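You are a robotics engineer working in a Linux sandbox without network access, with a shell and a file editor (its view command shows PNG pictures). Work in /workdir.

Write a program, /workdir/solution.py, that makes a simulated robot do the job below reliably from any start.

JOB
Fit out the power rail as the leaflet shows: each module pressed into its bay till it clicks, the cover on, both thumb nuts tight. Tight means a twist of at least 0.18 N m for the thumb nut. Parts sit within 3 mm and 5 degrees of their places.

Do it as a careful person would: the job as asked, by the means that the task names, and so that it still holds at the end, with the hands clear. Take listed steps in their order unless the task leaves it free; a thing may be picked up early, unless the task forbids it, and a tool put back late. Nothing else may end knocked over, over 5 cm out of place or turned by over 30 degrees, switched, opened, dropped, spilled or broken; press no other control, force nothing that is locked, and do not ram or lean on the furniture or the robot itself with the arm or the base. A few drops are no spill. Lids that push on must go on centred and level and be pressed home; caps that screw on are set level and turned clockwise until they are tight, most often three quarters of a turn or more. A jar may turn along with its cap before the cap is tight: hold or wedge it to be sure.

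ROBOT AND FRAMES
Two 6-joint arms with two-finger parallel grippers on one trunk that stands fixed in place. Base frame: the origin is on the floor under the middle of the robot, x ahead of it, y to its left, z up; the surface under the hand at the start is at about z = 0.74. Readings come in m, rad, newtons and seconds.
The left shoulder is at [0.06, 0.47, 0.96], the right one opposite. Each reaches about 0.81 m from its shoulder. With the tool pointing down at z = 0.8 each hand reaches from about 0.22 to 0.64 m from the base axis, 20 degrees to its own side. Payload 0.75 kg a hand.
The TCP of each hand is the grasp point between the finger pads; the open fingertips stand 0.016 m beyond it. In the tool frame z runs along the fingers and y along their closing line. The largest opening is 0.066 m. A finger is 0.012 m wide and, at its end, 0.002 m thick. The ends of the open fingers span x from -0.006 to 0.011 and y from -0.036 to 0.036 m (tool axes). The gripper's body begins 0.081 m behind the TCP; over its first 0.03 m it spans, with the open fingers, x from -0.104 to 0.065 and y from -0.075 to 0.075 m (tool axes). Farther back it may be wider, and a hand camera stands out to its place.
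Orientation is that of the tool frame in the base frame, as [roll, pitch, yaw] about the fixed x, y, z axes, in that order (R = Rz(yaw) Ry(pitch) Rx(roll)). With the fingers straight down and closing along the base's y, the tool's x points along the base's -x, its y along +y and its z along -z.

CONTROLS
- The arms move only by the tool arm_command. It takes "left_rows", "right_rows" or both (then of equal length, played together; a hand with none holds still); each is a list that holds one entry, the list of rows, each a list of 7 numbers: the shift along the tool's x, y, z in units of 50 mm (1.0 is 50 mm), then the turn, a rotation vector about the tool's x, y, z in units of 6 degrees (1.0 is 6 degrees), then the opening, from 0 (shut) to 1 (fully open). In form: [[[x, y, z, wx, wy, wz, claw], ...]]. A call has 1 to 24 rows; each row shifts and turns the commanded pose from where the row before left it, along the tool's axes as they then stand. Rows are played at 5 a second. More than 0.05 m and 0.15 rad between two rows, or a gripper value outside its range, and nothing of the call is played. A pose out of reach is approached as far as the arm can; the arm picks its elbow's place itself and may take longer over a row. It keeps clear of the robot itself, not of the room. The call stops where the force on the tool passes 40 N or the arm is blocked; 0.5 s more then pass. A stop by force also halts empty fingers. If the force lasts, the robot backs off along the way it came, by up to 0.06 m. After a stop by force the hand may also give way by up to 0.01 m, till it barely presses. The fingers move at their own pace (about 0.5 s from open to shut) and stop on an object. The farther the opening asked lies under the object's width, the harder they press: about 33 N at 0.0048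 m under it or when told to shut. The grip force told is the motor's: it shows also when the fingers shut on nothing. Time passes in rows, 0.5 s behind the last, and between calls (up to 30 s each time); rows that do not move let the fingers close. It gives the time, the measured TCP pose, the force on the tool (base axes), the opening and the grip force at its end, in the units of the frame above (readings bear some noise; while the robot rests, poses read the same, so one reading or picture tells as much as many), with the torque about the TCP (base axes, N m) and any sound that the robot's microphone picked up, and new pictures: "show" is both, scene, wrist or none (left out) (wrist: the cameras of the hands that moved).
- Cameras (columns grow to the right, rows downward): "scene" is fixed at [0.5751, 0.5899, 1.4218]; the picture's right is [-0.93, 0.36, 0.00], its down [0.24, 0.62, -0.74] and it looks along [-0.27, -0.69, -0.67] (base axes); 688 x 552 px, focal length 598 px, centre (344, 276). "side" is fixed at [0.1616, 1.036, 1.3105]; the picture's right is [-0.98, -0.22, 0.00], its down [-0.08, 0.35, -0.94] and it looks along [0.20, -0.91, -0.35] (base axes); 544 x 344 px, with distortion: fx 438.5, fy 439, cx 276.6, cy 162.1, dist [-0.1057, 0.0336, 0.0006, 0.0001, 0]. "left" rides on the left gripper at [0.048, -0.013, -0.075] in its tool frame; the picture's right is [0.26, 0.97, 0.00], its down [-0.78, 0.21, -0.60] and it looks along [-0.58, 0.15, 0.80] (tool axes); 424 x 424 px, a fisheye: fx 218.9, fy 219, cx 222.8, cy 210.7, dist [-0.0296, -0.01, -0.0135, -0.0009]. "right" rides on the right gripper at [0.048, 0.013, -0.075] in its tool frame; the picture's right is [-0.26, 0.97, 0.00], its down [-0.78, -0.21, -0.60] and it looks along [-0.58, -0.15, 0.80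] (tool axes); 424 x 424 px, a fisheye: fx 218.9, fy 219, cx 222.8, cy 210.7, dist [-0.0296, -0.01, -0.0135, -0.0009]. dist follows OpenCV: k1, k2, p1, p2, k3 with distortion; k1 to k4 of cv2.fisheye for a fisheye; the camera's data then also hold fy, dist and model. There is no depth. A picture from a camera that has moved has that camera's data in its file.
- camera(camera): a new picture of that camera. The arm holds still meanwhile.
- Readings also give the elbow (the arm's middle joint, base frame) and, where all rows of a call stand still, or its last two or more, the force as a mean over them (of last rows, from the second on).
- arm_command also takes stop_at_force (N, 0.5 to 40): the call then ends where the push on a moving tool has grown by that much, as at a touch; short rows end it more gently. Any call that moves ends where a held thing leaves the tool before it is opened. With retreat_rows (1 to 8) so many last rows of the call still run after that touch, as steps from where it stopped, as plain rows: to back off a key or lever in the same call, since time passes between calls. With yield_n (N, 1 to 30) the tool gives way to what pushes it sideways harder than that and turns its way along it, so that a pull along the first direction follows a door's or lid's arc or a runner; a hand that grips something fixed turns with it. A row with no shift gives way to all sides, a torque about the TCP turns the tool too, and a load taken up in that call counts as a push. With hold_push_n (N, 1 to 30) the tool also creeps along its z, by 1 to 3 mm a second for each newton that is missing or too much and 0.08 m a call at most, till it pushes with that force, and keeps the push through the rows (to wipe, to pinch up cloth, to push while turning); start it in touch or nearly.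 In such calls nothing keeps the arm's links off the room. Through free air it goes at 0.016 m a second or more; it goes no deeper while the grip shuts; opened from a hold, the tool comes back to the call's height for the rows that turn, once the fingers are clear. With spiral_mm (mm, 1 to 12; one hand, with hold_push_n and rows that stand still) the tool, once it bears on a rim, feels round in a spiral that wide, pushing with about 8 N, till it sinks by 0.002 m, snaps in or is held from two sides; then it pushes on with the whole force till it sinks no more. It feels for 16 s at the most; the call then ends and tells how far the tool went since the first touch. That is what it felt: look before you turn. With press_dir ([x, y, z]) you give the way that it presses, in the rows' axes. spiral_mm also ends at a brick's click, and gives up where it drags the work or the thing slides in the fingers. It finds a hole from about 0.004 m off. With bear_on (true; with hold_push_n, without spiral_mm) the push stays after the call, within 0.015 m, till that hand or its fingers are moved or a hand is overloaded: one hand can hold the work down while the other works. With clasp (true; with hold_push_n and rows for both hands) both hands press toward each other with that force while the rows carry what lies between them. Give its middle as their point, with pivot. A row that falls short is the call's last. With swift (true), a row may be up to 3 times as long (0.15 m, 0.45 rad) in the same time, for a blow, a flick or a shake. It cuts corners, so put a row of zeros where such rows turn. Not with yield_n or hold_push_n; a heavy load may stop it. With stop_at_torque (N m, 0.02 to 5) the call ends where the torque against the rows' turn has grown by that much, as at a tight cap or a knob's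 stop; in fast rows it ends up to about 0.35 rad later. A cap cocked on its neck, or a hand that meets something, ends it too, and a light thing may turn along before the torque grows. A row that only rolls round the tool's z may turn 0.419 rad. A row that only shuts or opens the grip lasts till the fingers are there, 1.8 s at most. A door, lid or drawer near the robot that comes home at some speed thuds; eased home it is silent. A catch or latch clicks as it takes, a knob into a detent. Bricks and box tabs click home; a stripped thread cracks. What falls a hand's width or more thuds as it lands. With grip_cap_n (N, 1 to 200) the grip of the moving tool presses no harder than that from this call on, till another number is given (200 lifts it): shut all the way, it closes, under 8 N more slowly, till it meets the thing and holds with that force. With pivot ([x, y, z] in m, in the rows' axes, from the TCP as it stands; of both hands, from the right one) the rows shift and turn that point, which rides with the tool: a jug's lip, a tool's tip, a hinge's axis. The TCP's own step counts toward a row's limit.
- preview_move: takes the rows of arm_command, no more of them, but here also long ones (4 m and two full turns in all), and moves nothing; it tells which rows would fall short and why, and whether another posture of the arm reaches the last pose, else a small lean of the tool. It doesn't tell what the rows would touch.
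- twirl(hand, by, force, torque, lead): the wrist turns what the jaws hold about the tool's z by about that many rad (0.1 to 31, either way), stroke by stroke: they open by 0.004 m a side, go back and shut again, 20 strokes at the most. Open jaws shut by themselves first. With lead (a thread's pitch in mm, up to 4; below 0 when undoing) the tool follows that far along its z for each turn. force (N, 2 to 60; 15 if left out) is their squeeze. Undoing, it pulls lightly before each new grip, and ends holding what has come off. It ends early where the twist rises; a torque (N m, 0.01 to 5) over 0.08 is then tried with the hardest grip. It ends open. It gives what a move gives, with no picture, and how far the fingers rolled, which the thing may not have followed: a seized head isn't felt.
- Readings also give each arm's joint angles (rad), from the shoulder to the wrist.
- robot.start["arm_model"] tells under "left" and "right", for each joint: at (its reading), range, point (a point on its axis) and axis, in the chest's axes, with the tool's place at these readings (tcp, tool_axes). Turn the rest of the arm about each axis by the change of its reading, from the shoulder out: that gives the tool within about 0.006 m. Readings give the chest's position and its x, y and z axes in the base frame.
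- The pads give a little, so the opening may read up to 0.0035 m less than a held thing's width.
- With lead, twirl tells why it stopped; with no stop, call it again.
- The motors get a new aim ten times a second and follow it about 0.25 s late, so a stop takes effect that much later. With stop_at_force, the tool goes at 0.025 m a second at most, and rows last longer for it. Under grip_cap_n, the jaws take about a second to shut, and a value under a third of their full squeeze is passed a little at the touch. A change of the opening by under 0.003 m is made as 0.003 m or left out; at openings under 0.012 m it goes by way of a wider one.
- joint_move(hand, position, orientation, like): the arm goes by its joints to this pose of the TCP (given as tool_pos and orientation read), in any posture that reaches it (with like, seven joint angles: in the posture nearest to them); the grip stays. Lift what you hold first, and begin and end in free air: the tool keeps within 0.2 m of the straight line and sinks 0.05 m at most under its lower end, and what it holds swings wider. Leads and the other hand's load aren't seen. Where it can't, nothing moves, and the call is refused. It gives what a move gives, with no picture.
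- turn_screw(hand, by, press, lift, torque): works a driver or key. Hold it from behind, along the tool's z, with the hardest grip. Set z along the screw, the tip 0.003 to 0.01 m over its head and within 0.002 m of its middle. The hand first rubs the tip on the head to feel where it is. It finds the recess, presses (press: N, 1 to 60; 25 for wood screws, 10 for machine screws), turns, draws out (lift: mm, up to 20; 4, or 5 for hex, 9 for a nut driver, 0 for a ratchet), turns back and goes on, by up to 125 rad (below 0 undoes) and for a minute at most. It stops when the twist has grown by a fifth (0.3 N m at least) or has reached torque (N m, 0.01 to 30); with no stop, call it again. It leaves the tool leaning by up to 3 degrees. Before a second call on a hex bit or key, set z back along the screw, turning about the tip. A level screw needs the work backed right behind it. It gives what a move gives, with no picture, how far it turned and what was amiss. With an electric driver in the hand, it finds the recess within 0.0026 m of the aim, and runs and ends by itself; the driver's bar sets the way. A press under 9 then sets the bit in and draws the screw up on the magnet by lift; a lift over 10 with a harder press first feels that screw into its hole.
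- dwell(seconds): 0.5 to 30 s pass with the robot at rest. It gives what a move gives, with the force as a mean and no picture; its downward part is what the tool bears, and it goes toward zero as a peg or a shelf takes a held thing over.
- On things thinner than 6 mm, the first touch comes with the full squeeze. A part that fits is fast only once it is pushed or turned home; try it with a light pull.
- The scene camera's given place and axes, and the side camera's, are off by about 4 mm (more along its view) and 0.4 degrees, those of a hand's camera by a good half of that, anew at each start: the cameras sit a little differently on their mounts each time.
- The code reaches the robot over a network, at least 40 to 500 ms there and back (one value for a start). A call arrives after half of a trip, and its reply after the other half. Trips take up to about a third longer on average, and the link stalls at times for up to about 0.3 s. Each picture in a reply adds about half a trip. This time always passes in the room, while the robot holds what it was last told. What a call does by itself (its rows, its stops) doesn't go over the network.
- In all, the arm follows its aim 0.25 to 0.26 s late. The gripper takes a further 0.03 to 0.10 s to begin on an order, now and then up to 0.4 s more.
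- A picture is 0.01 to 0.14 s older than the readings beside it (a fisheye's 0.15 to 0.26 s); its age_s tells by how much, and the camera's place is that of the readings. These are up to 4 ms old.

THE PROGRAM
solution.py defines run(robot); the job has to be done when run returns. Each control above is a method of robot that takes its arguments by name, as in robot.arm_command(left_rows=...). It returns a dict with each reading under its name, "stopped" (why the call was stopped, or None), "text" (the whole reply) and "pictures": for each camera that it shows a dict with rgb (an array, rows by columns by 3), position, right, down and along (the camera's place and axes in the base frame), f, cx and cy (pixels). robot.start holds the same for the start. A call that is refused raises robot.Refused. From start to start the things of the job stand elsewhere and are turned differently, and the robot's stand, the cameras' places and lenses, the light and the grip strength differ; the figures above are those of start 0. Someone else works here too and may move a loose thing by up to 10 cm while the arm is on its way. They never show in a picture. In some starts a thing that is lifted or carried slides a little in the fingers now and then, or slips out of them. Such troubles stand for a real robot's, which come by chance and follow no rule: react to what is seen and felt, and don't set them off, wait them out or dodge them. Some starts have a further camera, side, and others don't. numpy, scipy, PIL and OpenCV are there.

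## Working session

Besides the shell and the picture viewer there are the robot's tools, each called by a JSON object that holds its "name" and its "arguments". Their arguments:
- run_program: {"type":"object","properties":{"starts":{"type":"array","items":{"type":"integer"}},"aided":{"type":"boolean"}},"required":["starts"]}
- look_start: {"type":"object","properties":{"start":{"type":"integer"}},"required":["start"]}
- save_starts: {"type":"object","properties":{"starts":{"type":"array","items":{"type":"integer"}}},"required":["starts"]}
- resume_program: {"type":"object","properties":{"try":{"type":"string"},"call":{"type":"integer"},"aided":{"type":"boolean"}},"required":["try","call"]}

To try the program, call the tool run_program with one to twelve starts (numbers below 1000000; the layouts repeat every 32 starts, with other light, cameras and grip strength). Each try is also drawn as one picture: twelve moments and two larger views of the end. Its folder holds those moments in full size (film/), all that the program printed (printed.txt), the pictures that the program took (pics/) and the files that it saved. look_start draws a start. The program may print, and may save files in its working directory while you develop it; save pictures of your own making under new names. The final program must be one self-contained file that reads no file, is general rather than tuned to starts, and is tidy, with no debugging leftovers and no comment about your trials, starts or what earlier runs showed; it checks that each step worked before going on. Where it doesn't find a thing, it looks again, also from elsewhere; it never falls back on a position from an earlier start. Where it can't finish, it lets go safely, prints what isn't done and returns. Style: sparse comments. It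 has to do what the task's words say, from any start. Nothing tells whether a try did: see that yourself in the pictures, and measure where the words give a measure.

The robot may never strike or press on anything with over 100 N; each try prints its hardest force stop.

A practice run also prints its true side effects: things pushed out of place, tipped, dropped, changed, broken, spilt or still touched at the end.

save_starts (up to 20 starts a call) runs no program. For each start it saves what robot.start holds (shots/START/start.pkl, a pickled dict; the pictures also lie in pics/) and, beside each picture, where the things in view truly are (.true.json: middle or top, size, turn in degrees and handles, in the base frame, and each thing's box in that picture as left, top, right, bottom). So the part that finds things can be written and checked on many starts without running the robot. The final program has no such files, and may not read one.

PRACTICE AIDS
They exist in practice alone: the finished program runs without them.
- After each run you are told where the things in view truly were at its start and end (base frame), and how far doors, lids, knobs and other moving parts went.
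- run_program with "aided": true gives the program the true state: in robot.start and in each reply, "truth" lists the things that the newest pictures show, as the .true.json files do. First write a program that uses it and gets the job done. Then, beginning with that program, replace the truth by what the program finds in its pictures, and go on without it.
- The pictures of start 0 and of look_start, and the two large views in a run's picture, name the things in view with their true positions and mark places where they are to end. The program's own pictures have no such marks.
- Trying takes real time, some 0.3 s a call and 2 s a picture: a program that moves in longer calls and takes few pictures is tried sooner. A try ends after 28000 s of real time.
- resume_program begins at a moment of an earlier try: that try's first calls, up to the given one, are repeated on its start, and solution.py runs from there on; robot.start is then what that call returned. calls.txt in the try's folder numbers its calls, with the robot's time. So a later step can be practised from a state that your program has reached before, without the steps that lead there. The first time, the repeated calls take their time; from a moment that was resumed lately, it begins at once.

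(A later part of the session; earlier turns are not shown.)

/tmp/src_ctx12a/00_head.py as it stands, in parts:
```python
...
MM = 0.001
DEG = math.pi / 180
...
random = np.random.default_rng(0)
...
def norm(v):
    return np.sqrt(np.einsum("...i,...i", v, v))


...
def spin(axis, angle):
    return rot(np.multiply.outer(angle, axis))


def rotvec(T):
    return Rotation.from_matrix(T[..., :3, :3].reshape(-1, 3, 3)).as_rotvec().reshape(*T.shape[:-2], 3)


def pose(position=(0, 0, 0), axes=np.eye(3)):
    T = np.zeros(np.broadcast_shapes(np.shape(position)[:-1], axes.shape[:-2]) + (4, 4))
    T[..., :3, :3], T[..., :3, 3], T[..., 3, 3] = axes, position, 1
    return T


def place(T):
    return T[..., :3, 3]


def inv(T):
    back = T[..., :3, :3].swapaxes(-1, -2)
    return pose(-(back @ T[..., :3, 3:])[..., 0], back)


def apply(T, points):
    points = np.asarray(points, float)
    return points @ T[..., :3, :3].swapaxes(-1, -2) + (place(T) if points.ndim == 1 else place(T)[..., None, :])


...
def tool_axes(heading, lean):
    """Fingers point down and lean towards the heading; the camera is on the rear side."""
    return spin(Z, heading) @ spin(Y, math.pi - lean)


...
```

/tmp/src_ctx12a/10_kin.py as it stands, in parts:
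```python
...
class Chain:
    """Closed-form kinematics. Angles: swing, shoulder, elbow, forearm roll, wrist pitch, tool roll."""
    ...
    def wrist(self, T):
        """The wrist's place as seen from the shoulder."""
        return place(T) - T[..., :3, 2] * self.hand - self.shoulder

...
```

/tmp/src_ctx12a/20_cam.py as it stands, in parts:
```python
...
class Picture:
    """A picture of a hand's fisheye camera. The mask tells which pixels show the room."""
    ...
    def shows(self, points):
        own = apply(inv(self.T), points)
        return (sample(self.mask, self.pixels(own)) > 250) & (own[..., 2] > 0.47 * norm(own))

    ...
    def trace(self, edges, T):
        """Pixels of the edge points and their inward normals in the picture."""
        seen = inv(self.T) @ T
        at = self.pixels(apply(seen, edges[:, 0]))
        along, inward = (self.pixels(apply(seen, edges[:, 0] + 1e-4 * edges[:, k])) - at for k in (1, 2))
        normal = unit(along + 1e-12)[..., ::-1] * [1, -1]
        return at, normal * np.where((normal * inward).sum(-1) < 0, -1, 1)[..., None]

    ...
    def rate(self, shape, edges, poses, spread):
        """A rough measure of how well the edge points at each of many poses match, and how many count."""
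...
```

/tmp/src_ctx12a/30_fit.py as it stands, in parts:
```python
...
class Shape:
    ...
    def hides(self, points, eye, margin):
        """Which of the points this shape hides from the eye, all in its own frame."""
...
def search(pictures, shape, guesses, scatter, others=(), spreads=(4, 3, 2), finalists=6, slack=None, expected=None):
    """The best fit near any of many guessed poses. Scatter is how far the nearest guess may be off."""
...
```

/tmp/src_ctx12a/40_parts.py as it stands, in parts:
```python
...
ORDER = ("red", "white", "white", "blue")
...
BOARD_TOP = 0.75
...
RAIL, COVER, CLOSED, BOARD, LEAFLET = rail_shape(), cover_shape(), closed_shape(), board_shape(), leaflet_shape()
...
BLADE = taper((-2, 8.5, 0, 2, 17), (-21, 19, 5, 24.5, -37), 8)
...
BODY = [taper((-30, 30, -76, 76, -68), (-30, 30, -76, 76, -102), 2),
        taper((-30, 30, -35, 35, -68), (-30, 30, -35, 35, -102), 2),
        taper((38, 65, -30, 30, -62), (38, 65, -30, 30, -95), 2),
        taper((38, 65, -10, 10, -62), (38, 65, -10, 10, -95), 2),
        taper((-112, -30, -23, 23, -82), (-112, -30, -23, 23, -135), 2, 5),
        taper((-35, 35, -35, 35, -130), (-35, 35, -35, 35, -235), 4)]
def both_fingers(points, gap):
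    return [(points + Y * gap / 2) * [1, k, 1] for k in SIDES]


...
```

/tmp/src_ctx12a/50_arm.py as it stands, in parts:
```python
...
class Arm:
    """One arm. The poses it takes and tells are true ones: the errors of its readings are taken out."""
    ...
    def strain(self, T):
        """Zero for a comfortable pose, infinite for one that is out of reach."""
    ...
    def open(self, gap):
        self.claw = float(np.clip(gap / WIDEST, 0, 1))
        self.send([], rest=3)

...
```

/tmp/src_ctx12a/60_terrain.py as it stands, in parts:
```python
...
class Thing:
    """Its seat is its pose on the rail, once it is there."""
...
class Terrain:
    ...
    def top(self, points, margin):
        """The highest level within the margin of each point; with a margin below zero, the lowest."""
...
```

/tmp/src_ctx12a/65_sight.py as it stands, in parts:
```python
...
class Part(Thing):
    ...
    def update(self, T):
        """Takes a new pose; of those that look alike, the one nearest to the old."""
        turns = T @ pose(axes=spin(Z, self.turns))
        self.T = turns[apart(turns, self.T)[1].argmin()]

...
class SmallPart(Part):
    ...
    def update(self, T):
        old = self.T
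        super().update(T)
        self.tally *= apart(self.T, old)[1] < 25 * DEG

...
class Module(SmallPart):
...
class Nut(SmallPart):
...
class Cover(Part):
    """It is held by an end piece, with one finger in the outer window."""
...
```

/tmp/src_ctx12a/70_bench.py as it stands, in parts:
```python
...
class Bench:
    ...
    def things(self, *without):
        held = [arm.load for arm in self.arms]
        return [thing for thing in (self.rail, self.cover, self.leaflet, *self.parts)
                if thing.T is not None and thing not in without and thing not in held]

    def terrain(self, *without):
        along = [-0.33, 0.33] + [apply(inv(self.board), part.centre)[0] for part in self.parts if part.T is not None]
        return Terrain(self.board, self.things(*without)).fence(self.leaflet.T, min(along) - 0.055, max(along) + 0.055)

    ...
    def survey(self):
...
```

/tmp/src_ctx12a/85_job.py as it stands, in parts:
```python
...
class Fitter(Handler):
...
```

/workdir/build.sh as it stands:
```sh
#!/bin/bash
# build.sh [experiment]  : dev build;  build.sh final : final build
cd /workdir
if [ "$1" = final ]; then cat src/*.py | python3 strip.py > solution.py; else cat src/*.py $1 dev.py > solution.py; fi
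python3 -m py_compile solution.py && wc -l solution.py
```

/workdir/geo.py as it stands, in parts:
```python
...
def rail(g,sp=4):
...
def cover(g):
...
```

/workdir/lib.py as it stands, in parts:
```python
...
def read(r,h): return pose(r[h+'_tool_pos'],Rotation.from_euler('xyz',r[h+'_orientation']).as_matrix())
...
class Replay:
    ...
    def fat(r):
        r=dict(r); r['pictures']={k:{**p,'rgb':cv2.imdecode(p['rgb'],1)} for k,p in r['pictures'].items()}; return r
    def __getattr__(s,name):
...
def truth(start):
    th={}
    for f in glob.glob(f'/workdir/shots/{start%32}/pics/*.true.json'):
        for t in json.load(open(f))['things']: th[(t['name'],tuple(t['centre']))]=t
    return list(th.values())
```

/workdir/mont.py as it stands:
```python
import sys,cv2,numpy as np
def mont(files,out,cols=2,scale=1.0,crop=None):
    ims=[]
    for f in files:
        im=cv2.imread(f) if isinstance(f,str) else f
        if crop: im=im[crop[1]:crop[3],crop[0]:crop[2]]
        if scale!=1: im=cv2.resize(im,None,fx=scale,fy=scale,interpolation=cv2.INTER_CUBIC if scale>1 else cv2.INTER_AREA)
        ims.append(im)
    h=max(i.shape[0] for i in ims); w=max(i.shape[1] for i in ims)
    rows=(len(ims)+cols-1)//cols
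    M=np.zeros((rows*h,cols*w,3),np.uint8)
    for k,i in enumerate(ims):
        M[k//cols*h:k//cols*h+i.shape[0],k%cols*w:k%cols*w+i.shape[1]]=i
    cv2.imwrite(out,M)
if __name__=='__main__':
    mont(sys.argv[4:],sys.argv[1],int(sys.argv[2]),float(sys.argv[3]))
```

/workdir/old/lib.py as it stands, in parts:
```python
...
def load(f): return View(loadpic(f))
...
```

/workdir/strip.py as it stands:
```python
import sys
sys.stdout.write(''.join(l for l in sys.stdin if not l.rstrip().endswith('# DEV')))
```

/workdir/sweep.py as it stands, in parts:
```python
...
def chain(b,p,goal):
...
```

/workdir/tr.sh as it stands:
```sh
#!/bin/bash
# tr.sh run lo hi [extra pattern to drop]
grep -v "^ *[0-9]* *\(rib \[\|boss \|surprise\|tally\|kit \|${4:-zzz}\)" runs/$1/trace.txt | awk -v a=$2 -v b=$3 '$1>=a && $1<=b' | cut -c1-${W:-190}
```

```bash
cd /workdir; W=170 ./tr.sh 036_start140 0 45 | head -30; echo; W=200 ./tr.sh 036_start142 20 70 | head -50
```

```text
  26 blue module candidate [579.6 237.2 773.0] 7 0.78 0.77 222.76 1.11 (584.7 238.1 773.7 tilt 0.2 yaw -59.3)
  26 red module candidate [516.0 -290.9 773.0] 5 0.83 0.75 266.65 0.95 (522.9 -294.7 774.6 tilt 0.2 yaw 95.4)
  26 white module candidate [407.6 205.0 773.0] 4 0.77 0.73 182.81 0.62 (409.7 200.7 774.0 tilt 0.6 yaw 179.4)
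  26 white module candidate [328.0 -363.0 773.0] 3 0.28 0.19 88.49 0.08 (343.0 -379.2 760.4 tilt 166.8 yaw 1.4)
  26 white module candidate [448.1 -446.9 773.0] 3 0.31 0.24 107.83 0.18 (450.9 -442.4 773.2 tilt 98.8 yaw 92.1)
  26 white module candidate [672.0 -370.8 773.0] 7 0.22 0.12 86.97 0.16 (694.3 -382.3 755.9 tilt 172.0 yaw -90.0)
  26 white module candidate [512.0 -378.9 773.0] 5 0.20 0.16 120.68 0.20 (512.9 -382.5 755.5 tilt 178.2 yaw 89.9)
  26 thumb nut candidate [427.6 257.1 760.0] 4 0.75 0.74 61.58 0.86 (425.7 255.9 759.5 tilt 1.7 yaw 52.9)
  26 thumb nut candidate [379.9 -139.0 760.0] 4 0.81 0.76 60.49 0.62 (377.7 -135.1 750.7 tilt 3.9 yaw 98.5)
  26 SEEK white module
  29 white module candidate [639.8 -22.8 773.0] 1 0.50 0.27 34.92 0.48 (649.8 -22.0 769.8 tilt 140.6 yaw 129.4)
  29 white module candidate [607.7 85.2 807.0] 1 0.44 0.42 37.76 0.76 (629.9 93.7 802.4 tilt 25.6 yaw -137.3)
  29 white module candidate [575.8 -22.8 827.0] 1 0.46 0.33 38.78 0.65 (582.3 -24.6 818.2 tilt 90.6 yaw -0.8)
  29 white module candidate [660.0 -346.8 773.0] 1 0.36 0.00 16.48 0.48 (656.0 -353.0 777.3 tilt 95.7 yaw -100.8)
  29 white module candidate [595.8 -26.8 807.0] 1 0.00 0.00 0 0.72 (575.7 -15.8 808.3 tilt 29.4 yaw 19.6)
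  29 white module candidate [667.9 -222.8 827.0] 1 0.00 0.00 0 -0.00 (672.8 -226.7 841.4 tilt 79.4 yaw -25.8)
  29 white module candidate [456.0 -350.9 773.0] 1 0.43 0.18 28.04 0.35 (452.3 -351.1 781.2 tilt 165.2 yaw 13.0)
  29 white module candidate [623.9 -218.8 807.0] 1 0.00 0.00 0 0.46 (620.8 -209.6 810.8 tilt 20.3 yaw -103.1)
  29 white module candidate [579.7 57.2 827.0] 1 0.57 0.41 58.61 0.67 (584.2 40.9 816.7 tilt 138.6 yaw -90.8)
  32 sight white module 0.61 0.48 64.90 contrast 0.33 (593.8 25.2 814.8 tilt 156.5 yaw 1.3) moved [9.59 -15.8 -1.91]
  32 CHECKPOINT survey
  35 sight red module 0.81 0.81 107.98 contrast 1.08 (524.3 -294.3 774.0 tilt 0.4 yaw -84.7) moved [1.42 0.40 -0.60]
  35 TROUBLE no hand can bring the red module to its place
  37    lift [-1.56 -0.86 38.4 -0.48 0.67 0.17] [-1.00 0.00 -4.20]
  40 rail from afar 0.85 0.84 441.05 [-0.06 0.55 0.46 0.00 -0.24 0.07]
  42 sight red module 0.82 0.82 108.66 contrast 1.12 (524.7 -294.5 773.9 tilt 0.5 yaw -84.8) moved [0.33 -0.15 1.29]
  42 TROUBLE no hand can bring the red module to its place
  44    lift [-1.07 -0.91 37.0 -0.18 0.36 0.04] [0.90 0.50 -3.70]

  26 blue module candidate [517.1 343.7 773.0] 5 0.66 0.58 238.61 0.98 (520.4 345.7 773.7 tilt 0.6 yaw 23.0)
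  26 red module candidate [606.9 -173.4 773.0] 8 0.79 0.75 201.15 1.14 (617.8 -176.1 769.5 tilt 15.0 yaw -105.0)
  26 white module candidate [468.0 252.3 773.0] 5 0.64 0.61 184.99 0.67 (460.7 246.6 774.4 tilt 0.6 yaw 73.2)
  26 white module candidate [423.0 -163.2 773.0] 5 0.79 0.78 170.06 0.60 (422.1 -161.0 774.8 tilt 0.3 yaw 11.1)
  26 thumb nut candidate [514.9 -172.3 760.0] 6 0.78 0.70 74.15 0.93 (513.9 -172.2 760.0 tilt 1.8 yaw -114.8)
  26 thumb nut candidate [444.9 320.6 760.0] 5 0.70 0.68 71.09 0.93 (446.0 321.8 760.1 tilt 0.8 yaw 51.4)
  26 CHECKPOINT survey
  29 sight red module 0.79 0.71 98.73 contrast 1.16 (618.5 -176.8 769.3 tilt 15.9 yaw -105.3) moved [0.62 -0.67 -0.27]
  29 plan red module right 3.61 lean 40.00 closing [1.00 -0.00 0.00] rests 552 
  33 sight red module 0.75 0.74 99.20 contrast 0.81 (618.6 -176.2 769.1 tilt 13.0 yaw -105.4) moved [0.15 0.55 -0.16]
  37 at grasp [-1.39 -0.55 -2.23 -0.30 0.10 0.06] [9.20 7.20 -3.40]
  38 gap 43.90 [-0.69 -0.40 -2.03 -0.11 0.19 0.22] [6.94 5.94 -0.62]
  39    lift [-0.04 -1.70 26.4 -0.38 0.30 -0.15] [1.20 0.70 -3.70]
  40 grip 0.73 0.75 64.97 [0.93 0.04 -0.82 0.11 0.09 -0.08] [-1.10 -0.01 -0.95 0.08 -2.37 -0.09] gap 43.90
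  40 next inf 3.34
  41   TEXT right hand out of reach, approached as far as the arm can: row 18 (row 18: the arm would meet the robot's body; short by 0.01 m and 0.0 rad)
  41 TROUBLE the right hand was stopped on its way
  43    lift [-1.07 -5.53 32.6 -1.36 0.35 0.02] [0.50 -0.70 -4.10]
  44   TEXT right hand out of reach, approached as far as the arm can: row 3 (row 3: the arm would meet the robot's body; short by 0.019 m and 0.017 rad)
  44 TROUBLE the right hand was stopped on its way
  46    lift [-0.19 -5.62 32.8 -1.21 0.53 -0.05] [1.30 1.40 -4.10]
  47   TEXT right hand out of reach, approached as far as the arm can: row 3 (row 3: the arm would meet the robot's body; short by 0.018 m and 0.017 rad)
  47 TROUBLE the right hand was stopped on its way
  49    lift [-2.46 -3.72 33.0 -1.23 0.72 0.20] [0.40 -0.50 -5.30]
  50   TEXT right hand out of reach, approached as far as the arm can: row 3 (row 3: the arm would meet the robot's body; short by 0.021 m and 0.017 rad)
  50 TROUBLE the right hand was stopped on its way
  52    lift [-2.95 -8.41 29.5 -1.94 0.47 0.06] [-0.20 -0.40 -3.90]
  53   TEXT right hand out of reach, approached as far as the arm can: row 3 (row 3: the arm would meet the robot's body; short by 0.022 m and 0.017 rad)
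  53 TROUBLE the right hand was stopped on its way
  55    lift [-1.47 -4.28 32.2 -1.44 0.49 0.08] [0.60 2.30 -3.40]
  56   TEXT right hand out of reach, approached as far as the arm can: row 3 (row 3: the arm would meet the robot's body; short by 0.019 m and 0.017 rad)
  56 TROUBLE the right hand was stopped on its way
  58    lift [-0.95 -1.66 34.6 -0.77 0.47 0.11] [0.00 2.00 -4.20]
  59   TEXT right hand out of reach, approached as far as the arm can: row 3 (row 3: the arm would meet the robot's body; short by 0.018 m and 0.0 rad)
  59 TROUBLE the right hand was stopped on its way
  61    lift [-0.80 -3.90 31.4 -1.52 0.46 -0.06] [1.00 -0.20 -4.80]
  62   TEXT right hand out of reach, approached as far as the arm can: row 3 (row 3: the arm would meet the robot's body; short by 0.022 m and 0.017 rad)
  62 TROUBLE the right hand was stopped on its way
  64    lift [-1.49 -4.77 34.0 -1.23 0.46 -0.14] [-0.30 -0.40 -3.80]
  65   TEXT right hand out of reach, approached as far as the arm can: row 3 (row 3: the arm would meet the robot's body; short by 0.02 m and 0.017 rad)
  66   TEXT right hand out of reach, approached as far as the arm can: row 1 (row 1: the arm would meet the robot's body; short by 0.01 m and 0.017 rad)
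```

```bash
cd /workdir && cat src/10_kin.py; cat > t2.py <<'E'
from lib import *
import re
rows=[]
for run in sorted(glob.glob('runs/0[23]?_*')):
    if not os.path.exists(run+'/trace.txt') or 'meet the robot' not in open(run+'/trace.txt').read(): continue
    log=pickle.load(open(run+'/log.pkl','rb'))
    try: ch={s:Chain(log[0][2],s) for s in('left','right')}
    except Exception as e: print(run,e); continue
    n=0
    for i,(nm,kw,r) in enumerate(log):
        if 'meet the robot' in r.get('text',''):
            s='left' if 'left hand out' in r['text'] else 'right'
            T=read(r,s); n+=1
            if n<3: print(run[5:],i,s,'tcp',place(T)*1e3,'wrist',ch[s].wrist(T)*1e3,'z',T[:3,2],'x',T[:3,0],'elbow',r[s+'_elbow'],'q',r[s+'_joint angles'], re.search('short by.*rad',r['text']).group(0))
E
python t2.py; python kv.py 036_start140 20 34
```

```text
# ---------------------------------------------------------------- arm geometry

class Chain:
    """Closed-form kinematics. Angles: swing, shoulder, elbow, forearm roll, wrist pitch, tool roll."""

    JOINTS = [0, 1, 3, 4, 5, 6]

    def __init__(self, start, side):
        model = start["arm_model"][side]
        points, axes, at, ranges = (np.array(model[key])[self.JOINTS] for key in ("point", "axis", "at", "range"))
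        self.shoulder = points[1] + start["chest position"]
        upper, fore, hand = points[2] - points[1], points[4] - points[2], model["tcp"] - points[4]
        self.upper, self.fore, self.hand = norm(upper), norm(fore), norm(hand)
        self.crank = math.acos(upper[2] / self.upper) - at[1]
        self.sign = np.sign([axes[0, 2], 1, 1, axes[3] @ fore, 1, axes[5] @ hand])
        self.limits = np.sort(ranges * self.sign[:, None]).T

    def forward(self, q):
        swing, shoulder, elbow, twist, pitch, roll = np.moveaxis(q, -1, 0)
        R = spin(Z, swing)
        point = self.shoulder + (R @ spin(Y, shoulder + self.crank))[..., 2] * self.upper
        R = R @ spin(Y, shoulder + elbow)
        point = point + R[..., 2] * self.fore
        R = R @ spin(Z, twist) @ spin(Y, pitch) @ spin(Z, roll)
        return pose(point + R[..., 2] * self.hand, R)

    def wrist(self, T):
        """The wrist's place as seen from the shoulder."""
        return place(T) - T[..., :3, 2] * self.hand - self.shoulder

    def inverse(self, T):
        w = self.wrist(T)
        cosine = (norm(w) ** 2 - self.upper ** 2 - self.fore ** 2) / (2 * self.upper * self.fore)
        bend = np.arccos(np.clip(cosine, -1, 1))
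        lift = np.arctan2(self.fore * np.sin(bend), self.upper + self.fore * np.cos(bend))
        swing = np.arctan2(w[..., 1], w[..., 0])
        slope = np.arctan2(norm(w[..., :2]), w[..., 2]) - lift
        M = (spin(Z, swing) @ spin(Y, slope + bend)).swapaxes(-1, -2) @ T[..., :3, :3]
        return np.stack([swing, slope - self.crank, bend + self.crank, np.arctan2(M[..., 1, 2], M[..., 0, 2]),
                         tilt(M), np.arctan2(M[..., 2, 1], -M[..., 2, 0])], -1)

    def jacobian(self, q):
        return offset(self.forward(q + 1e-6 * np.eye(6)), self.forward(q)).T / 1e-6
030_start52 58 left tcp [330.7  81.  823.7] wrist [ 144.07 -420.39   14.95] z [ 0.63  0.16 -0.76] x [0.73 0.21 0.65] elbow [0.1311, 0.263, 1.1731] q [1.241, 0.602, 0.0, 1.691, -0.888, 0.997, -1.066] short by 0.005 m and 0.0 rad
030_start52 60 left tcp [330.5  81.4 822.9] wrist [ 143.87 -419.99   14.15] z [ 0.63  0.16 -0.76] x [0.73 0.21 0.65] elbow [0.1311, 0.2619, 1.173] q [1.241, 0.604, 0.0, 1.693, -0.89, 0.995, -1.065] short by 0.006 m and 0.017 rad
036_start142 41 right tcp [332.3  21.8 826.9] wrist [138.2  479.7   14.46] z [ 0.67  0.06 -0.74] x [0.73 0.11 0.67] elbow [0.1289, -0.232, 1.1389] q [1.29, 0.75, 0.0, 1.401, -0.915, 0.915, -1.426] short by 0.01 m and 0.0 rad
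036_start142 44 right tcp [333.   15.3 824.8] wrist [139.86 477.44  13.52] z [ 0.67  0.04 -0.75] x [0.74 0.11 0.67] elbow [0.1299, -0.2331, 1.1401] q [1.285, 0.745, 0.0, 1.412, -0.904, 0.925, -1.438] short by 0.019 m and 0.017 rad
```

View /workdir/v/a.png

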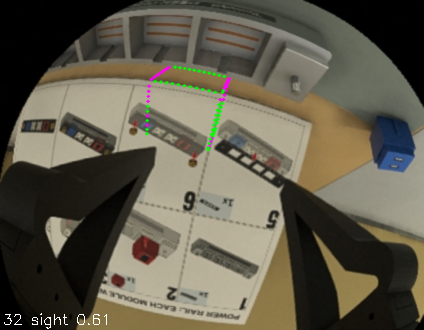

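```bash
cd /workdir && cat surv.py | head -40; cat > t2.py <<'E'
from lib import *
log=pickle.load(open('runs/036_start140/log.pkl','rb'))
ims=[]
for i,(n,kw,r) in enumerate(log[:30]):
    if n=='camera' and kw['camera']=='right' and i>5:
        im=cv2.imdecode(r['pictures']['right']['rgb'],1)[:330,:,::-1].copy(); cv2.putText(im,str(i),(2,320),0,.5,(255,255,255),1); ims.append(im)
mont(ims,'v/a.png',3)
E
python t2.py
```

```text
"""surv.py runs... : replays the survey and compares with the layouts' truth"""
from lib import *
import lib
lines=[]; lib.note=lambda *a:lines.append(' '.join(map(fmt,a)))
for run in sys.argv[1:]:
    run=os.path.basename(run); lines.clear(); b=Fitter(Replay(run)); t0=time.time()
    try: b.survey()
    except (End,Trouble) as e: print(run,'ended',repr(e)); continue
    th=truth(int(run.split('start')[1])); out=[]
    for p in b.parts:
        if p.T is None: out.append(p.name[:3]+' NONE'); continue
        c=[t for t in th if t['name'].split()[0]==p.name.split()[0]]
        d=min(norm(np.array(t['centre'])-p.centre) for t in c); out.append(f'{p.name[:3]} {d*1e3:.0f}/{tilt(p.T)/DEG:.0f}')
    print(run,*out,f'{time.time()-t0:.0f}s',sep='  ')
    if len(sys.argv)==2: print(*[l for l in lines if 'rib' not in l and 'boss' not in l and 'surp' not in l],sep='\n')
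```

View /workdir/v/a.png

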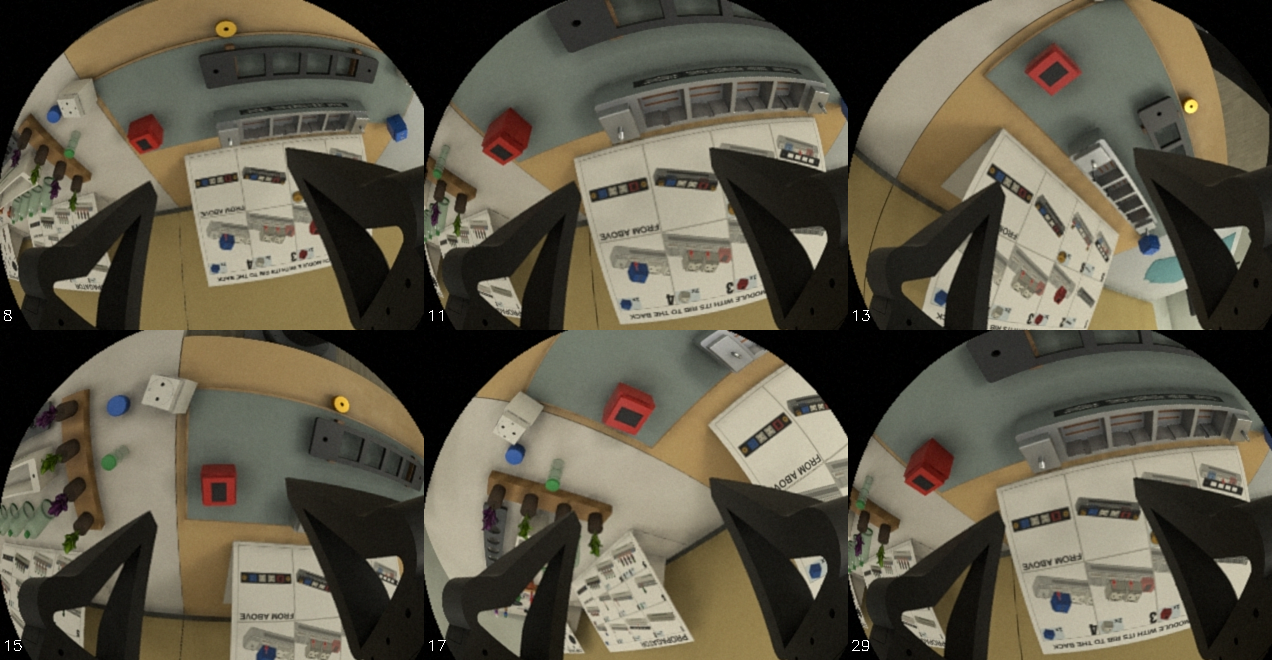

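```bash
cd /workdir && sed -n 60,80p lib.py; cat > t2.py <<'E'
# caches the state of the survey just before the parts are looked for
from lib import *
import lib
lib.note=lambda *a:None
from multiprocessing import Pool
class Stop(BaseException): pass
def one(run):
    b=Fitter(Replay(run)); got={}
    def grab(part,pictures,*a):
        got['p']=pictures; raise Stop
    b.discover=grab
    try: b.survey()
    except Stop: pass
    except BaseException as e: return run,repr(e)
    for p in got['p']: p.maps={}; p.rgb=p.rgb.astype(np.float16)
    pickle.dump(dict(pics=[vars(p) for p in got['p']],board=b.board,rail=b.rail.T,cover=b.cover.T,leaflet=b.leaflet.T),open(f'/tmp/sv/{run}.pkl','wb'))
    return run,len(got['p'])
os.makedirs('/tmp/sv',exist_ok=True)
runs=sorted(os.path.basename(r) for r in glob.glob('runs/03[0136]_*')+glob.glob('runs/028_*'))
print([r for r in Pool(2).map(one,runs) if not isinstance(r[1],int)])
E
time python t2.py; ls /tmp/sv | wc -l
```

```text
        s.log=pickle.load(open(f'/workdir/runs/{run}/log.pkl','rb')); s.i=0; s.start=s.fat(s.log[0][2])
    @staticmethod
    def fat(r):
        r=dict(r); r['pictures']={k:{**p,'rgb':cv2.imdecode(p['rgb'],1)} for k,p in r['pictures'].items()}; return r
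    def __getattr__(s,name):
        if name.startswith('__'): raise AttributeError(name)
        def call(**kw):
            if name=='camera':
                while s.i+1<len(s.log) and s.log[s.i+1][0]!='camera': s.i+=1
            if s.i+1>=len(s.log): raise End()
            if s.log[s.i+1][0]!=name: return s.fat([e for e in s.log[:s.i+1] if e[0]!='camera'][-1][2])
            s.i+=1; return s.fat(s.log[s.i][2])
        return call
def truth(start):
    th={}
    for f in glob.glob(f'/workdir/shots/{start%32}/pics/*.true.json'):
        for t in json.load(open(f))['things']: th[(t['name'],tuple(t['centre']))]=t
    return list(th.values())
[]
40
real	2m29.490s
user	4m50.172s
sys	0m3.815s
```

```bash
cd /workdir && cat > sv.py <<'E'
from lib import *
import lib
lib.note=lambda *a:None
def load(run):
    d=pickle.load(open(f'/tmp/sv/{run}.pkl','rb')); b=Fitter.__new__(Fitter); b.arms=[]; b.setbacks=0
    b.board=d['board']; b.rail=Thing('rail',RAIL,d['rail']); b.cover=Cover(); b.cover.T=d['cover']; b.leaflet=Thing('leaflet',LEAFLET,d['leaflet'])
    b.parts=[*(Module(c) for c in sorted(ORDER)),Nut(),Nut()]; pics=[]
    for v in d['pics']:
        p=Picture.__new__(Picture); vars(p).update(v); p.rgb=p.rgb.astype(np.float32); pics.append(p)
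    return b,pics,truth(int(run.split('start')[1]))
RUNS=sorted(f[:-4] for f in os.listdir('/tmp/sv'))
E
cat > t2.py <<'E'
from sv import *
from multiprocessing import Pool
def outlines(part,pictures,points,shown,spread):
    edges=part.shape.edges[::3]
    axes=spin(Z,np.arange(0,90,15)*DEG)
    match=np.zeros((2,*points.shape[:2],len(axes)))
    for p,s in zip(pictures,shown):
        poses=part.poses(points[s][:,None],axes).reshape(-1,4,4)
        if len(poses): match[:,s]+=np.hstack([p.rate(part.shape,edges,b,spread) for b in np.array_split(poses,len(poses)//1000+1)]).reshape(2,-1,len(axes))
    return (match[0]/(match[1]+40)).max(-1)
def one(run):
    b,pics,th=load(run); part=b.parts[2]; others=b.things(part); terrain=b.terrain(part); cell=8*MM; t0=time.time()
    grid=np.stack(np.meshgrid(np.arange(-0.46,0.46,cell),np.arange(-0.2,0.24,cell),[0.0]),-1)[:,:,0]
    h=BOARD_TOP+0.021; points=apply(b.board,grid)*[1,1,0]+Z*h
    free=terrain.top(points,0.25*part.width)<h+15*MM
    shown=[]
    for p in pics:
        s=free&p.shows(points)&(norm(points-place(p.T))<0.42)
        for o in others: s&=~o.shape.hides(apply(inv(o.T),points),apply(inv(o.T),place(p.T)),MM)
        shown.append(s)
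    r=np.float32(outlines(part,pics,points,shown,3))
    crest=(r>=cv2.dilate(r,np.ones((9,9))))&free&(r>0)
    o=np.argsort(-r[crest]); pk=points[crest][o]; v=r[crest][o]
    mods=[t for t in th if 'module' in t['name']]
    lab=[next((t['name'][0] for t in mods if norm((np.array(t['centre'])-q)[:2])<0.016),'.') for q in pk[:9]]
    return run,''.join(lab),v[:6].round(0),round(time.time()-t0,1)
for r in Pool(2).map(one,RUNS[::2]+['036_start140']): print(*r)
E
python t2.py
```

```text
028_start66 wwr..b... [52. 45. 37. 34. 31. 30.] 0.8
028_start75 wwrb..... [50. 41. 39. 36. 34. 32.] 0.8
028_start78 wbwr..... [46. 44. 43. 39. 35. 32.] 0.8
028_start91 rwbw..... [45. 42. 40. 34. 32. 31.] 0.8
030_start47 wbwr..... [46. 43. 42. 40. 32. 32.] 0.8
030_start49 wrb.....w [49. 39. 38. 32. 32. 31.] 0.8
030_start52 wwr..b... [49. 42. 35. 33. 33. 31.] 0.8
031_start55 wbrw..... [50. 43. 41. 37. 32. 31.] 0.8
031_start58 wbr.w.... [48. 41. 39. 35. 35. 32.] 0.8
031_start61 wwrb..... [50. 48. 47. 35. 32. 31.] 0.8
033_start101 wrbw..... [46. 43. 43. 39. 32. 29.] 0.8
033_start104 brw...w.. [48. 44. 43. 34. 32. 32.] 0.8
033_start120 brww..... [52. 50. 37. 35. 29. 29.] 0.8
033_start87 wbrw..... [49. 44. 43. 39. 33. 32.] 0.8
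036_start128 bwrw..... [46. 43. 41. 35. 33. 32.] 0.8
036_start131 bwwr..... [46. 41. 39. 37. 33. 32.] 0.8
036_start134 wwbr..... [48. 45. 44. 37. 33. 33.] 0.8
036_start139 wwrb..... [47. 41. 38. 34. 33. 33.] 0.8
036_start141 wwbr..... [49. 44. 40. 38. 33. 31.] 0.8
036_start149 brww..... [50. 41. 41. 38. 29. 28.] 0.7
036_start140 wbrw..... [53. 49. 41. 37. 34. 31.] 0.8
```

```bash
cd /workdir && cat > exp/t2.py <<'E'


def run(robot):
    rng = np.random.default_rng(1); out = []
    arms = [Arm(robot, s) for s in ('left', 'right')]
    while len(out) < 420:
        arm = arms[len(out) % 2]
        axes = tool_axes(rng.uniform(-math.pi, math.pi), rng.uniform(-70, 70) * DEG)
        at = np.array([0.0, rng.uniform(-0.15, 0.3) * arm.outward, rng.uniform(0.76, 0.98)])
        xs = np.linspace(0.31, 0.09, 23)
        poses = pose(at + np.outer(xs + arm.chain.hand * axes[0, 2], X), np.broadcast_to(axes, (23, 3, 3)))
        if not np.isfinite(arm.strain(poses[:8])).all(): continue
        rows, here = [], arm.command
        for T in poses:
            step = inv(here) @ T; here = T
            rows.append([*(place(step) / 0.05).tolist(), *(rotvec(step) / (6 * DEG)).tolist(), 0.8])
        r = robot.robot.preview_move(**{arm.side + '_rows': [rows]})
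        out.append((arm.side, poses, r['text']))
    pickle.dump(out, open('probe.pkl', 'wb'))
    print(out[0][2][:500])
E
./build.sh exp/t2.py
```

```text
2428 solution.py
```

{"name": "resume_program", "arguments": {"try": "036_start142", "call": 2}}

```text
start 142: the program ran to its end; ended at 1 s after 0 calls; force stops 0; side effects: none; picture: runs/037_start142/film.png
truly, at the start (base frame, m): rail cover middle [0.435, 0.065, 0.766], turned -90.0 degrees; red switch module middle [0.621, -0.17, 0.768], turned -104.0 degrees; white mains module middle [0.459, 0.251, 0.773], turned -105.0 degrees; white mains module middle [0.424, -0.158, 0.773], turned -168.0 degrees; blue charging module middle [0.515, 0.352, 0.773], turned 24.0 degrees; thumb nut middle [0.442, 0.326, 0.758], turned -67.0 degrees; thumb nut middle [0.516, -0.167, 0.758], turned -170.0 degrees; power rail board middle [0.493, 0.065, 0.751], turned -90.0 degrees; power rail middle [0.553, 0.065, 0.781], turned -90.0 degrees; filler cap middle [0.408, -0.342, 0.748], turned 90.0 degrees; gauge cap middle [0.483, -0.342, 0.766], turned 90.0 degrees; purple cutting middle [0.394, -0.422, 0.794], turned 170.0 degrees; purple cutting middle [0.526, -0.422, 0.794], turned -110.0 degrees; power rail leaflet middle [0.779, 0.006, 0.873], turned -89.0 degrees
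truly, at the end (base frame, m): rail cover middle [0.435, 0.065, 0.766], turned -90.0 degrees; red switch module middle [0.621, -0.17, 0.768], turned -104.0 degrees; white mains module middle [0.459, 0.251, 0.773], turned -105.0 degrees; white mains module middle [0.424, -0.158, 0.773], turned -168.0 degrees; blue charging module middle [0.515, 0.352, 0.773], turned 24.0 degrees; thumb nut middle [0.442, 0.326, 0.758], turned -67.0 degrees; thumb nut middle [0.516, -0.167, 0.758], turned -170.0 degrees; power rail board middle [0.493, 0.065, 0.751], turned -90.0 degrees; power rail middle [0.553, 0.065, 0.781], turned -90.0 degrees; filler cap middle [0.408, -0.342, 0.748], turned 90.0 degrees; gauge cap middle [0.483, -0.342, 0.766], turned 90.0 degrees; purple cutting middle [0.394, -0.422, 0.794], turned 170.0 degrees; purple cutting middle [0.526, -0.422, 0.794], turned -110.0 degrees; power rail leaflet middle [0.779, 0.006, 0.873], turned -89.0 degrees
Traceback (most recent call last):
  File "solution.py", line 2412, in run
    try: _run(REC)
         ~~~~^^^^^
  File "solution.py", line 2348, in run
    arms = [Arm(robot, s) for s in ('left', 'right')]
            ~~~^^^^^^^^^^
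  File "solution.py", line 655, in __init__
    self.mount = inv(self.command) @ Picture(robot.start["pictures"][side]).T
                                             ~~~~~~~~~~~~~~~~~~~~~~~^^^^^^
KeyError: 'right'

calls 0 pictures 0 real 0 in calls 0 cpu 0 clock 1.3
```

```bash
cd /workdir && sed -i "s/arms = \[Arm(robot, s) for s in ('left', 'right')\]/arms = resume(Fitter, robot, '036_start142', 'survey', 25).arms/" exp/t2.py && ./build.sh exp/t2.py && sed -n 24,27p runs/036_start142/calls.txt
```

```text
2428 solution.py
24 43.6 s camera
25 47.3 s arm_command
26 47.4 s camera
27 59.4 s arm_command
```

{"name": "resume_program", "arguments": {"try": "036_start142", "call": 25}}

```text
start 142: the program ran to its end; ended at 92 s after 420 calls; force stops 0; side effects: none; picture: runs/038_start142/film.png
truly, at the start (base frame, m): rail cover middle [0.435, 0.065, 0.766], turned -90.0 degrees; red switch module middle [0.621, -0.17, 0.768], turned -104.0 degrees; white mains module middle [0.459, 0.251, 0.773], turned -105.0 degrees; white mains module middle [0.424, -0.158, 0.773], turned -168.0 degrees; blue charging module middle [0.515, 0.352, 0.773], turned 24.0 degrees; thumb nut middle [0.442, 0.326, 0.758], turned -67.0 degrees; thumb nut middle [0.516, -0.167, 0.758], turned -170.0 degrees; power rail board middle [0.493, 0.065, 0.751], turned -90.0 degrees; power rail middle [0.553, 0.065, 0.781], turned -90.0 degrees; filler cap middle [0.408, -0.342, 0.748], turned 90.0 degrees; gauge cap middle [0.483, -0.342, 0.766], turned 90.0 degrees; purple cutting middle [0.394, -0.422, 0.794], turned 170.0 degrees; purple cutting middle [0.526, -0.422, 0.794], turned -110.0 degrees; power rail leaflet middle [0.779, 0.006, 0.873],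 turned -89.0 degrees
truly, at the end (base frame, m): rail cover middle [0.435, 0.065, 0.766], turned -90.0 degrees; red switch module middle [0.621, -0.17, 0.768], turned -104.0 degrees; white mains module middle [0.459, 0.251, 0.773], turned -105.0 degrees; white mains module middle [0.424, -0.158, 0.773], turned -168.0 degrees; blue charging module middle [0.515, 0.352, 0.773], turned 24.0 degrees; thumb nut middle [0.442, 0.326, 0.758], turned -67.0 degrees; thumb nut middle [0.516, -0.167, 0.758], turned -170.0 degrees; purple cutting middle [0.394, -0.422, 0.794], turned 170.0 degrees; green cutting middle [0.46, -0.422, 0.794], turned 90.0 degrees; filler cap middle [0.408, -0.342, 0.748], turned 90.0 degrees; gauge cap middle [0.483, -0.342, 0.766], turned 90.0 degrees; purple cutting middle [0.526, -0.422, 0.794], turned -110.0 degrees; cutting block middle [0.493, -0.422, 0.75], turned -90.0 degrees; power rail middle [0.553, 0.065, 0.781], turned -90.0 degrees; power rail board middle [0.493, 0.065, 0.751], turned -90.0 degrees; green cutting middle [0.592, -0.422, 0.794], turned -30.0 degrees
left hand would fall short: row 11, 12, 13, 14, 15, 16, 17, 18, 19, 20, 21, 22, 23 (row 11: the arm would meet the robot's body; short by 0.008 m and 0.0 rad; no clear posture reaches the last pose from here)
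calls 0 pictures 0 real 81 in calls 0 cpu 1 clock 0.0
```

```bash
cd /workdir && cat > t2.py <<'E'
from lib import *
import re
out=pickle.load(open('runs/038_start142/probe.pkl','rb'))
log=pickle.load(open('runs/036_start142/log.pkl','rb')); ch={s:Chain(log[0][2],s) for s in('left','right')}
R=[];why={}
for s,P,t in out:
    m=re.search(r'\(row (\d+): ([^;)]*)',t)
    w=m.group(2) if m else 'ok'; why[w]=why.get(w,0)+1
    if m and 'body' in w and int(m.group(1))>1:
        T=P[int(m.group(1))-1]; sg=np.array([1,1 if s=='left' else -1,1])
        R.append((T,(ch[s].wrist(T)+ch[s].shoulder)*sg,sg))
print(why,len(R))
W=np.array([r[1] for r in R]); 
H=np.array([apply(r[0],np.vstack(BODY[:5]))[:,0].min() for r in R]); 
Hp=np.array([apply(r[0],np.vstack(BODY[:5]))[apply(r[0],np.vstack(BODY[:5]))[:,0].argmin()]*r[2] for r in R])
import matplotlib; matplotlib.use('Agg'); import matplotlib.pyplot as plt
f,a=plt.subplots(1,3,figsize=(15,4.2))
f.colorbar(a[0].scatter(W[:,1],W[:,2],c=W[:,0],cmap='jet')); a[0].set_title('wrist y,z colour x')
f.colorbar(a[1].scatter(Hp[:,1],Hp[:,2],c=Hp[:,0],cmap='jet')); a[1].set_title('body y,z colour x')
f.colorbar(a[2].scatter(W[:,0],H,c=W[:,1],cmap='jet')); a[2].set_title('wrist x, body x')
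plt.tight_layout(); plt.savefig('v/a.png',dpi=90)
pickle.dump(R,open('/tmp/trunk.pkl','wb'))
E
python t2.py
```

```text
{"the arm would meet the robot's body": 146, 'ok': 191, 'joint 6 at its end (1 is at the shoulder': 77, "the arm can't take that pose from this posture": 4, 'joint 5, 6 at its end (1 is at the shoulder': 1, 'joint 4 at its end (1 is at the shoulder': 1} 124Traceback (most recent call last):
  File "/workdir/t2.py", line 16, in <module>
    import matplotlib; matplotlib.use('Agg'); import matplotlib.pyplot as plt
    ^^^^^^^^^^^^^^^^^
ModuleNotFoundError: No module named 'matplotlib'
```

```bash
cd /workdir && cat > t2.py <<'E'
from lib import *
import re
out=pickle.load(open('runs/038_start142/probe.pkl','rb'))
log=pickle.load(open('runs/036_start142/log.pkl','rb')); ch={s:Chain(log[0][2],s) for s in('left','right')}
A=[]
for s,P,t in out:
    m=re.search(r'\(row (\d+): ([^;)]*)',t); w=m.group(2) if m else 'ok'
    n=23 if not m else int(m.group(1))-1
    if w=='ok' or ('body' in w and n>0): A.append((s,P,n))
def features(s,P):
    w=ch[s].wrist(P)+ch[s].shoulder
    return w, apply(P,np.vstack(BODY[:5]))
F=[features(s,P) for s,P,n in A]; N=np.array([n for s,P,n in A])
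def box(p,hx,hy,top): return norm(np.maximum(np.stack([p[...,0]-hx,np.abs(p[...,1])-hy,p[...,2]-top],-1),0))
def report(name,bad):
    first=np.array([np.argmax(np.append(b,True)) for b in bad]); d=first-N
    print(name,'too bold',(d>0).sum(),'by>1',(d>1).sum(),'max',d.max(),'| too shy mean rows',np.clip(-d,0,99).mean().round(2),'>3:',(d<-3).sum())
    return d
report('now',[w[:,0]<=np.where(w[:,2]-.96>-0.04,0.1,0.15)+.06 for w,b in F])
def model(x): return [(box(w,0,x[0],x[1])<x[2])|(box(b,0,x[0],x[1]).min(-1)<x[3]) for w,b in F]
from scipy.optimize import differential_evolution
def loss(x):
    d=np.array([np.argmax(np.append(b,True)) for b in model(x)])-N
    return np.abs(d).sum()
r=differential_evolution(loss,[(0,.2),(.7,1.2),(.1,.25),(.08,.25)],maxiter=15,popsize=8,seed=0,polish=False); print(r.x*1e3,r.fun)
d=report('fit',model(r.x))
for e in(.01,.02): report(f'fit+{e}',model(r.x+[0,0,e,e]))
for i in np.argsort(-d)[:6]: print(d[i],A[i][0],F[i][0][N[i]]*1e3,A[i][1][0][:3,2],A[i][1][0][:3,0])
E
time python t2.py
```

```text
now too bold 95 by>1 90 max 14 | too shy mean rows 5.1 >3: 203
[186.97 735.19 211.44 181.49] 699.0
fit too bold 69 by>1 51 max 12 | too shy mean rows 1.32 >3: 41
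fit+0.01 too bold 48 by>1 37 max 9 | too shy mean rows 1.9 >3: 62
fit+0.02 too bold 36 by>1 24 max 7 | too shy mean rows 2.73 >3: 81
12 left [ 250.    -41.63 1033.08] [-0.27  0.19 -0.94] [-0.77  0.54  0.33]
10 left [ 210.    188.04 1046.24] [-0.07  0.17 -0.98] [-0.37  0.91  0.19]
10 left [300.   117.14 992.4 ] [-0.51 -0.21 -0.84] [-0.77 -0.32  0.55]
10 right [ 290.   -118.43  991.25] [-0.51  0.12 -0.85] [ 0.83 -0.2  -0.52]
10 right [ 240.     32.6  1028.15] [-0.24  0.15 -0.96] [ 0.81 -0.52 -0.28]
10 right [ 300.   -208.46  986.28] [-0.49  0.23 -0.84] [-0.76  0.36  0.54]
real	0m8.739s
user	0m8.593s
sys	0m0.093s
```

```bash
cd /workdir && cat >> t2.py <<'E'
print()
PTS=np.vstack(BODY[:5]+both_fingers(BLADE[::6],0.053))
G=[apply(P,PTS) for s,P,n in A]
def box2(p,hx,hy,top): return norm(np.maximum(np.stack([p[...,0]-hx,np.abs(p[...,1])-hy,p[...,2]-top],-1),0))
GG=np.array(G); WW=np.array([w for w,b in F])
def model(x): return (box2(WW,x[4],x[0],x[1])<x[2])|(box2(GG,x[4],x[0],x[1]).min(-1)<x[3])
def loss(x):
    d=np.argmax(np.c_[model(x),np.ones(len(N),bool)],1)-N
    return np.abs(d).sum()
r=differential_evolution(loss,[(0,.25),(.7,1.2),(.01,.25),(.01,.25),(0,.15)],maxiter=25,popsize=8,seed=0,polish=False); print(r.x*1e3,r.fun)
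d=report('fit',model(r.x))
for e in(.01,.02): report(f'fit+{e}',model(r.x+[0,0,e,e,0]))
for i in [*np.argsort(-d)[:7],*np.argsort(d)[:5]]:
    k=min(N[i],22); j=G[i][k][:,0].argmin(); print(d[i],A[i][0],F[i][0][k]*1e3,'z',A[i][1][0][:3,2],'x',A[i][1][0][:3,0],G[i][k][j]*1e3)
E
sed -i 's/^r=differential_evolution(loss,\[(0,.2),(.7,1.2),(.1,.25),(.08,.25)\].*/r=O(0,0); r.x=np.array([.1,.8,.1,.1])/' t2.py; time python t2.py | tail -17
```

```text
[246.72 774.8   95.35  55.16 135.59] 228.0
fit too bold 52 by>1 29 max 14 | too shy mean rows 0.29 >3: 4
fit+0.01 too bold 19 by>1 4 max 12 | too shy mean rows 1.02 >3: 20
fit+0.02 too bold 3 by>1 2 max 9 | too shy mean rows 2.04 >3: 56
14 right [ 220.   -120.66 1035.75] z [-0.09  0.3  -0.95] x [ 0.28 -0.91 -0.31] [127.02 -76.34 919.92]
13 left [ 210.    188.04 1046.24] z [-0.07  0.17 -0.98] x [-0.37  0.91  0.19] [119.21 209.23 922.42]
12 right [ 200.   -213.61 1018.28] z [ 0.04 -0.41 -0.91] x [-0.09  0.91 -0.42] [ 125.59 -234.06  916.94]
12 right [ 200.   -201.4  1034.84] z [-0.01 -0.31 -0.95] x [ 0.02  0.95 -0.31] [ 122.49 -268.56  918.62]
4 right [ 150.   -241.97 1020.41] z [ 0.22 -0.08 -0.97] x [-0.91  0.34 -0.24] [ 103.42 -256.5   903.33]
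4 right [ 220.   -178.62 1022.2 ] z [-0.06  0.44 -0.9 ] x [ 0.13 -0.89 -0.44] [ 132.78 -105.24  917.17]
4 left [ 190.    166.46 1046.34] z [ 0.01 -0.01 -1.  ] x [-0.77  0.64 -0.01] [119.38 126.27 948.24]
-9 left [ 90.     5.09 986.39] z [-0.73 -0.15 -0.67] x [-0.66 -0.14  0.74] [-71.47  -2.14 839.61]
-8 right [  90.     38.81 1045.72] z [ 0.01 -0.03 -1.  ] x [-0.36  0.93 -0.03] [  9.45  36.57 947.07]
-7 right [ 110.    -96.44 1044.06] z [-0.08 -0.06 -0.99] x [-0.82 -0.56  0.1 ] [  27.98 -115.94  913.74]
-4 right [200.    55.42 960.21] z [ 0.15 -0.12 -0.98] x [ 0.76 -0.62  0.2 ] [110.03  98.67 874.8 ]
-3 right [140.   -12.46 894.09] z [ 0.92 -0.17 -0.36] x [ 0.35 -0.06  0.93] [155.76 -38.72 766.32]
real	0m12.354s
user	0m10.021s
sys	0m2.507s
```

```bash
cd /workdir && cat > t3.py <<'E'
exec(open('t2.py').read().split("report('now'")[0])
from scipy.optimize import differential_evolution
PP=np.array([P for s,P,n in A])
def dist(p,hx,hy,top): return norm(np.maximum(np.stack([p[...,0]-hx,np.abs(p[...,1])-hy,p[...,2]-top],-1),0))
def model(x,PP=PP):
    c=apply(PP,np.array([[0,0,x[3]],[x[5],0,x[6]],[0,0,x[8]]]))
    return (dist(c,*x[:3])<np.array([x[4],x[7],x[9]])).any(-1)
def loss(x):
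    d=np.argmax(np.c_[model(x),np.ones(len(N),bool)],1)-N
    return np.minimum(np.abs(d),4).sum()
r=differential_evolution(loss,[(0.03,.16),(.1,.35),(.7,.9),(-.06,.02),(.03,.12),(-.13,-.03),(-.17,-.06),(.03,.13),(-.25,-.07),(.05,.15)],maxiter=120,popsize=10,seed=0,polish=False); print(r.x*1e3,r.fun)
d=report('fit',model(r.x))
for e in(.01,.02):
    x=r.x.copy(); x[[4,7,9]]+=e; report(f'fit+{e}',model(x))
for run,i,s in(('036_start142',41,'right'),('030_start52',58,'left')):
    T=read(pickle.load(open(f'runs/{run}/log.pkl','rb'))[i][2],s); x=r.x
    print((dist(apply(T,np.array([[0,0,x[3]],[x[5],0,x[6]],[0,0,x[8]]])),*x[:3])-x[[4,7,9]])*1e3)
E
time python t3.py
```

```text
[ 158.18  289.17  795.75    4.21   52.69 -107.09 -104.93   38.86  -92.08   94.82] 116.0
fit too bold 46 by>1 15 max 3 | too shy mean rows 0.2 >3: 2
fit+0.01 too bold 9 by>1 1 max 2 | too shy mean rows 0.98 >3: 19
fit+0.02 too bold 1 by>1 0 max 1 | too shy mean rows 2.3 >3: 51
[126.46   5.72  55.1 ]
[124.24   7.93  55.35]
real	0m12.154s
user	0m12.231s
sys	0m0.076s
```

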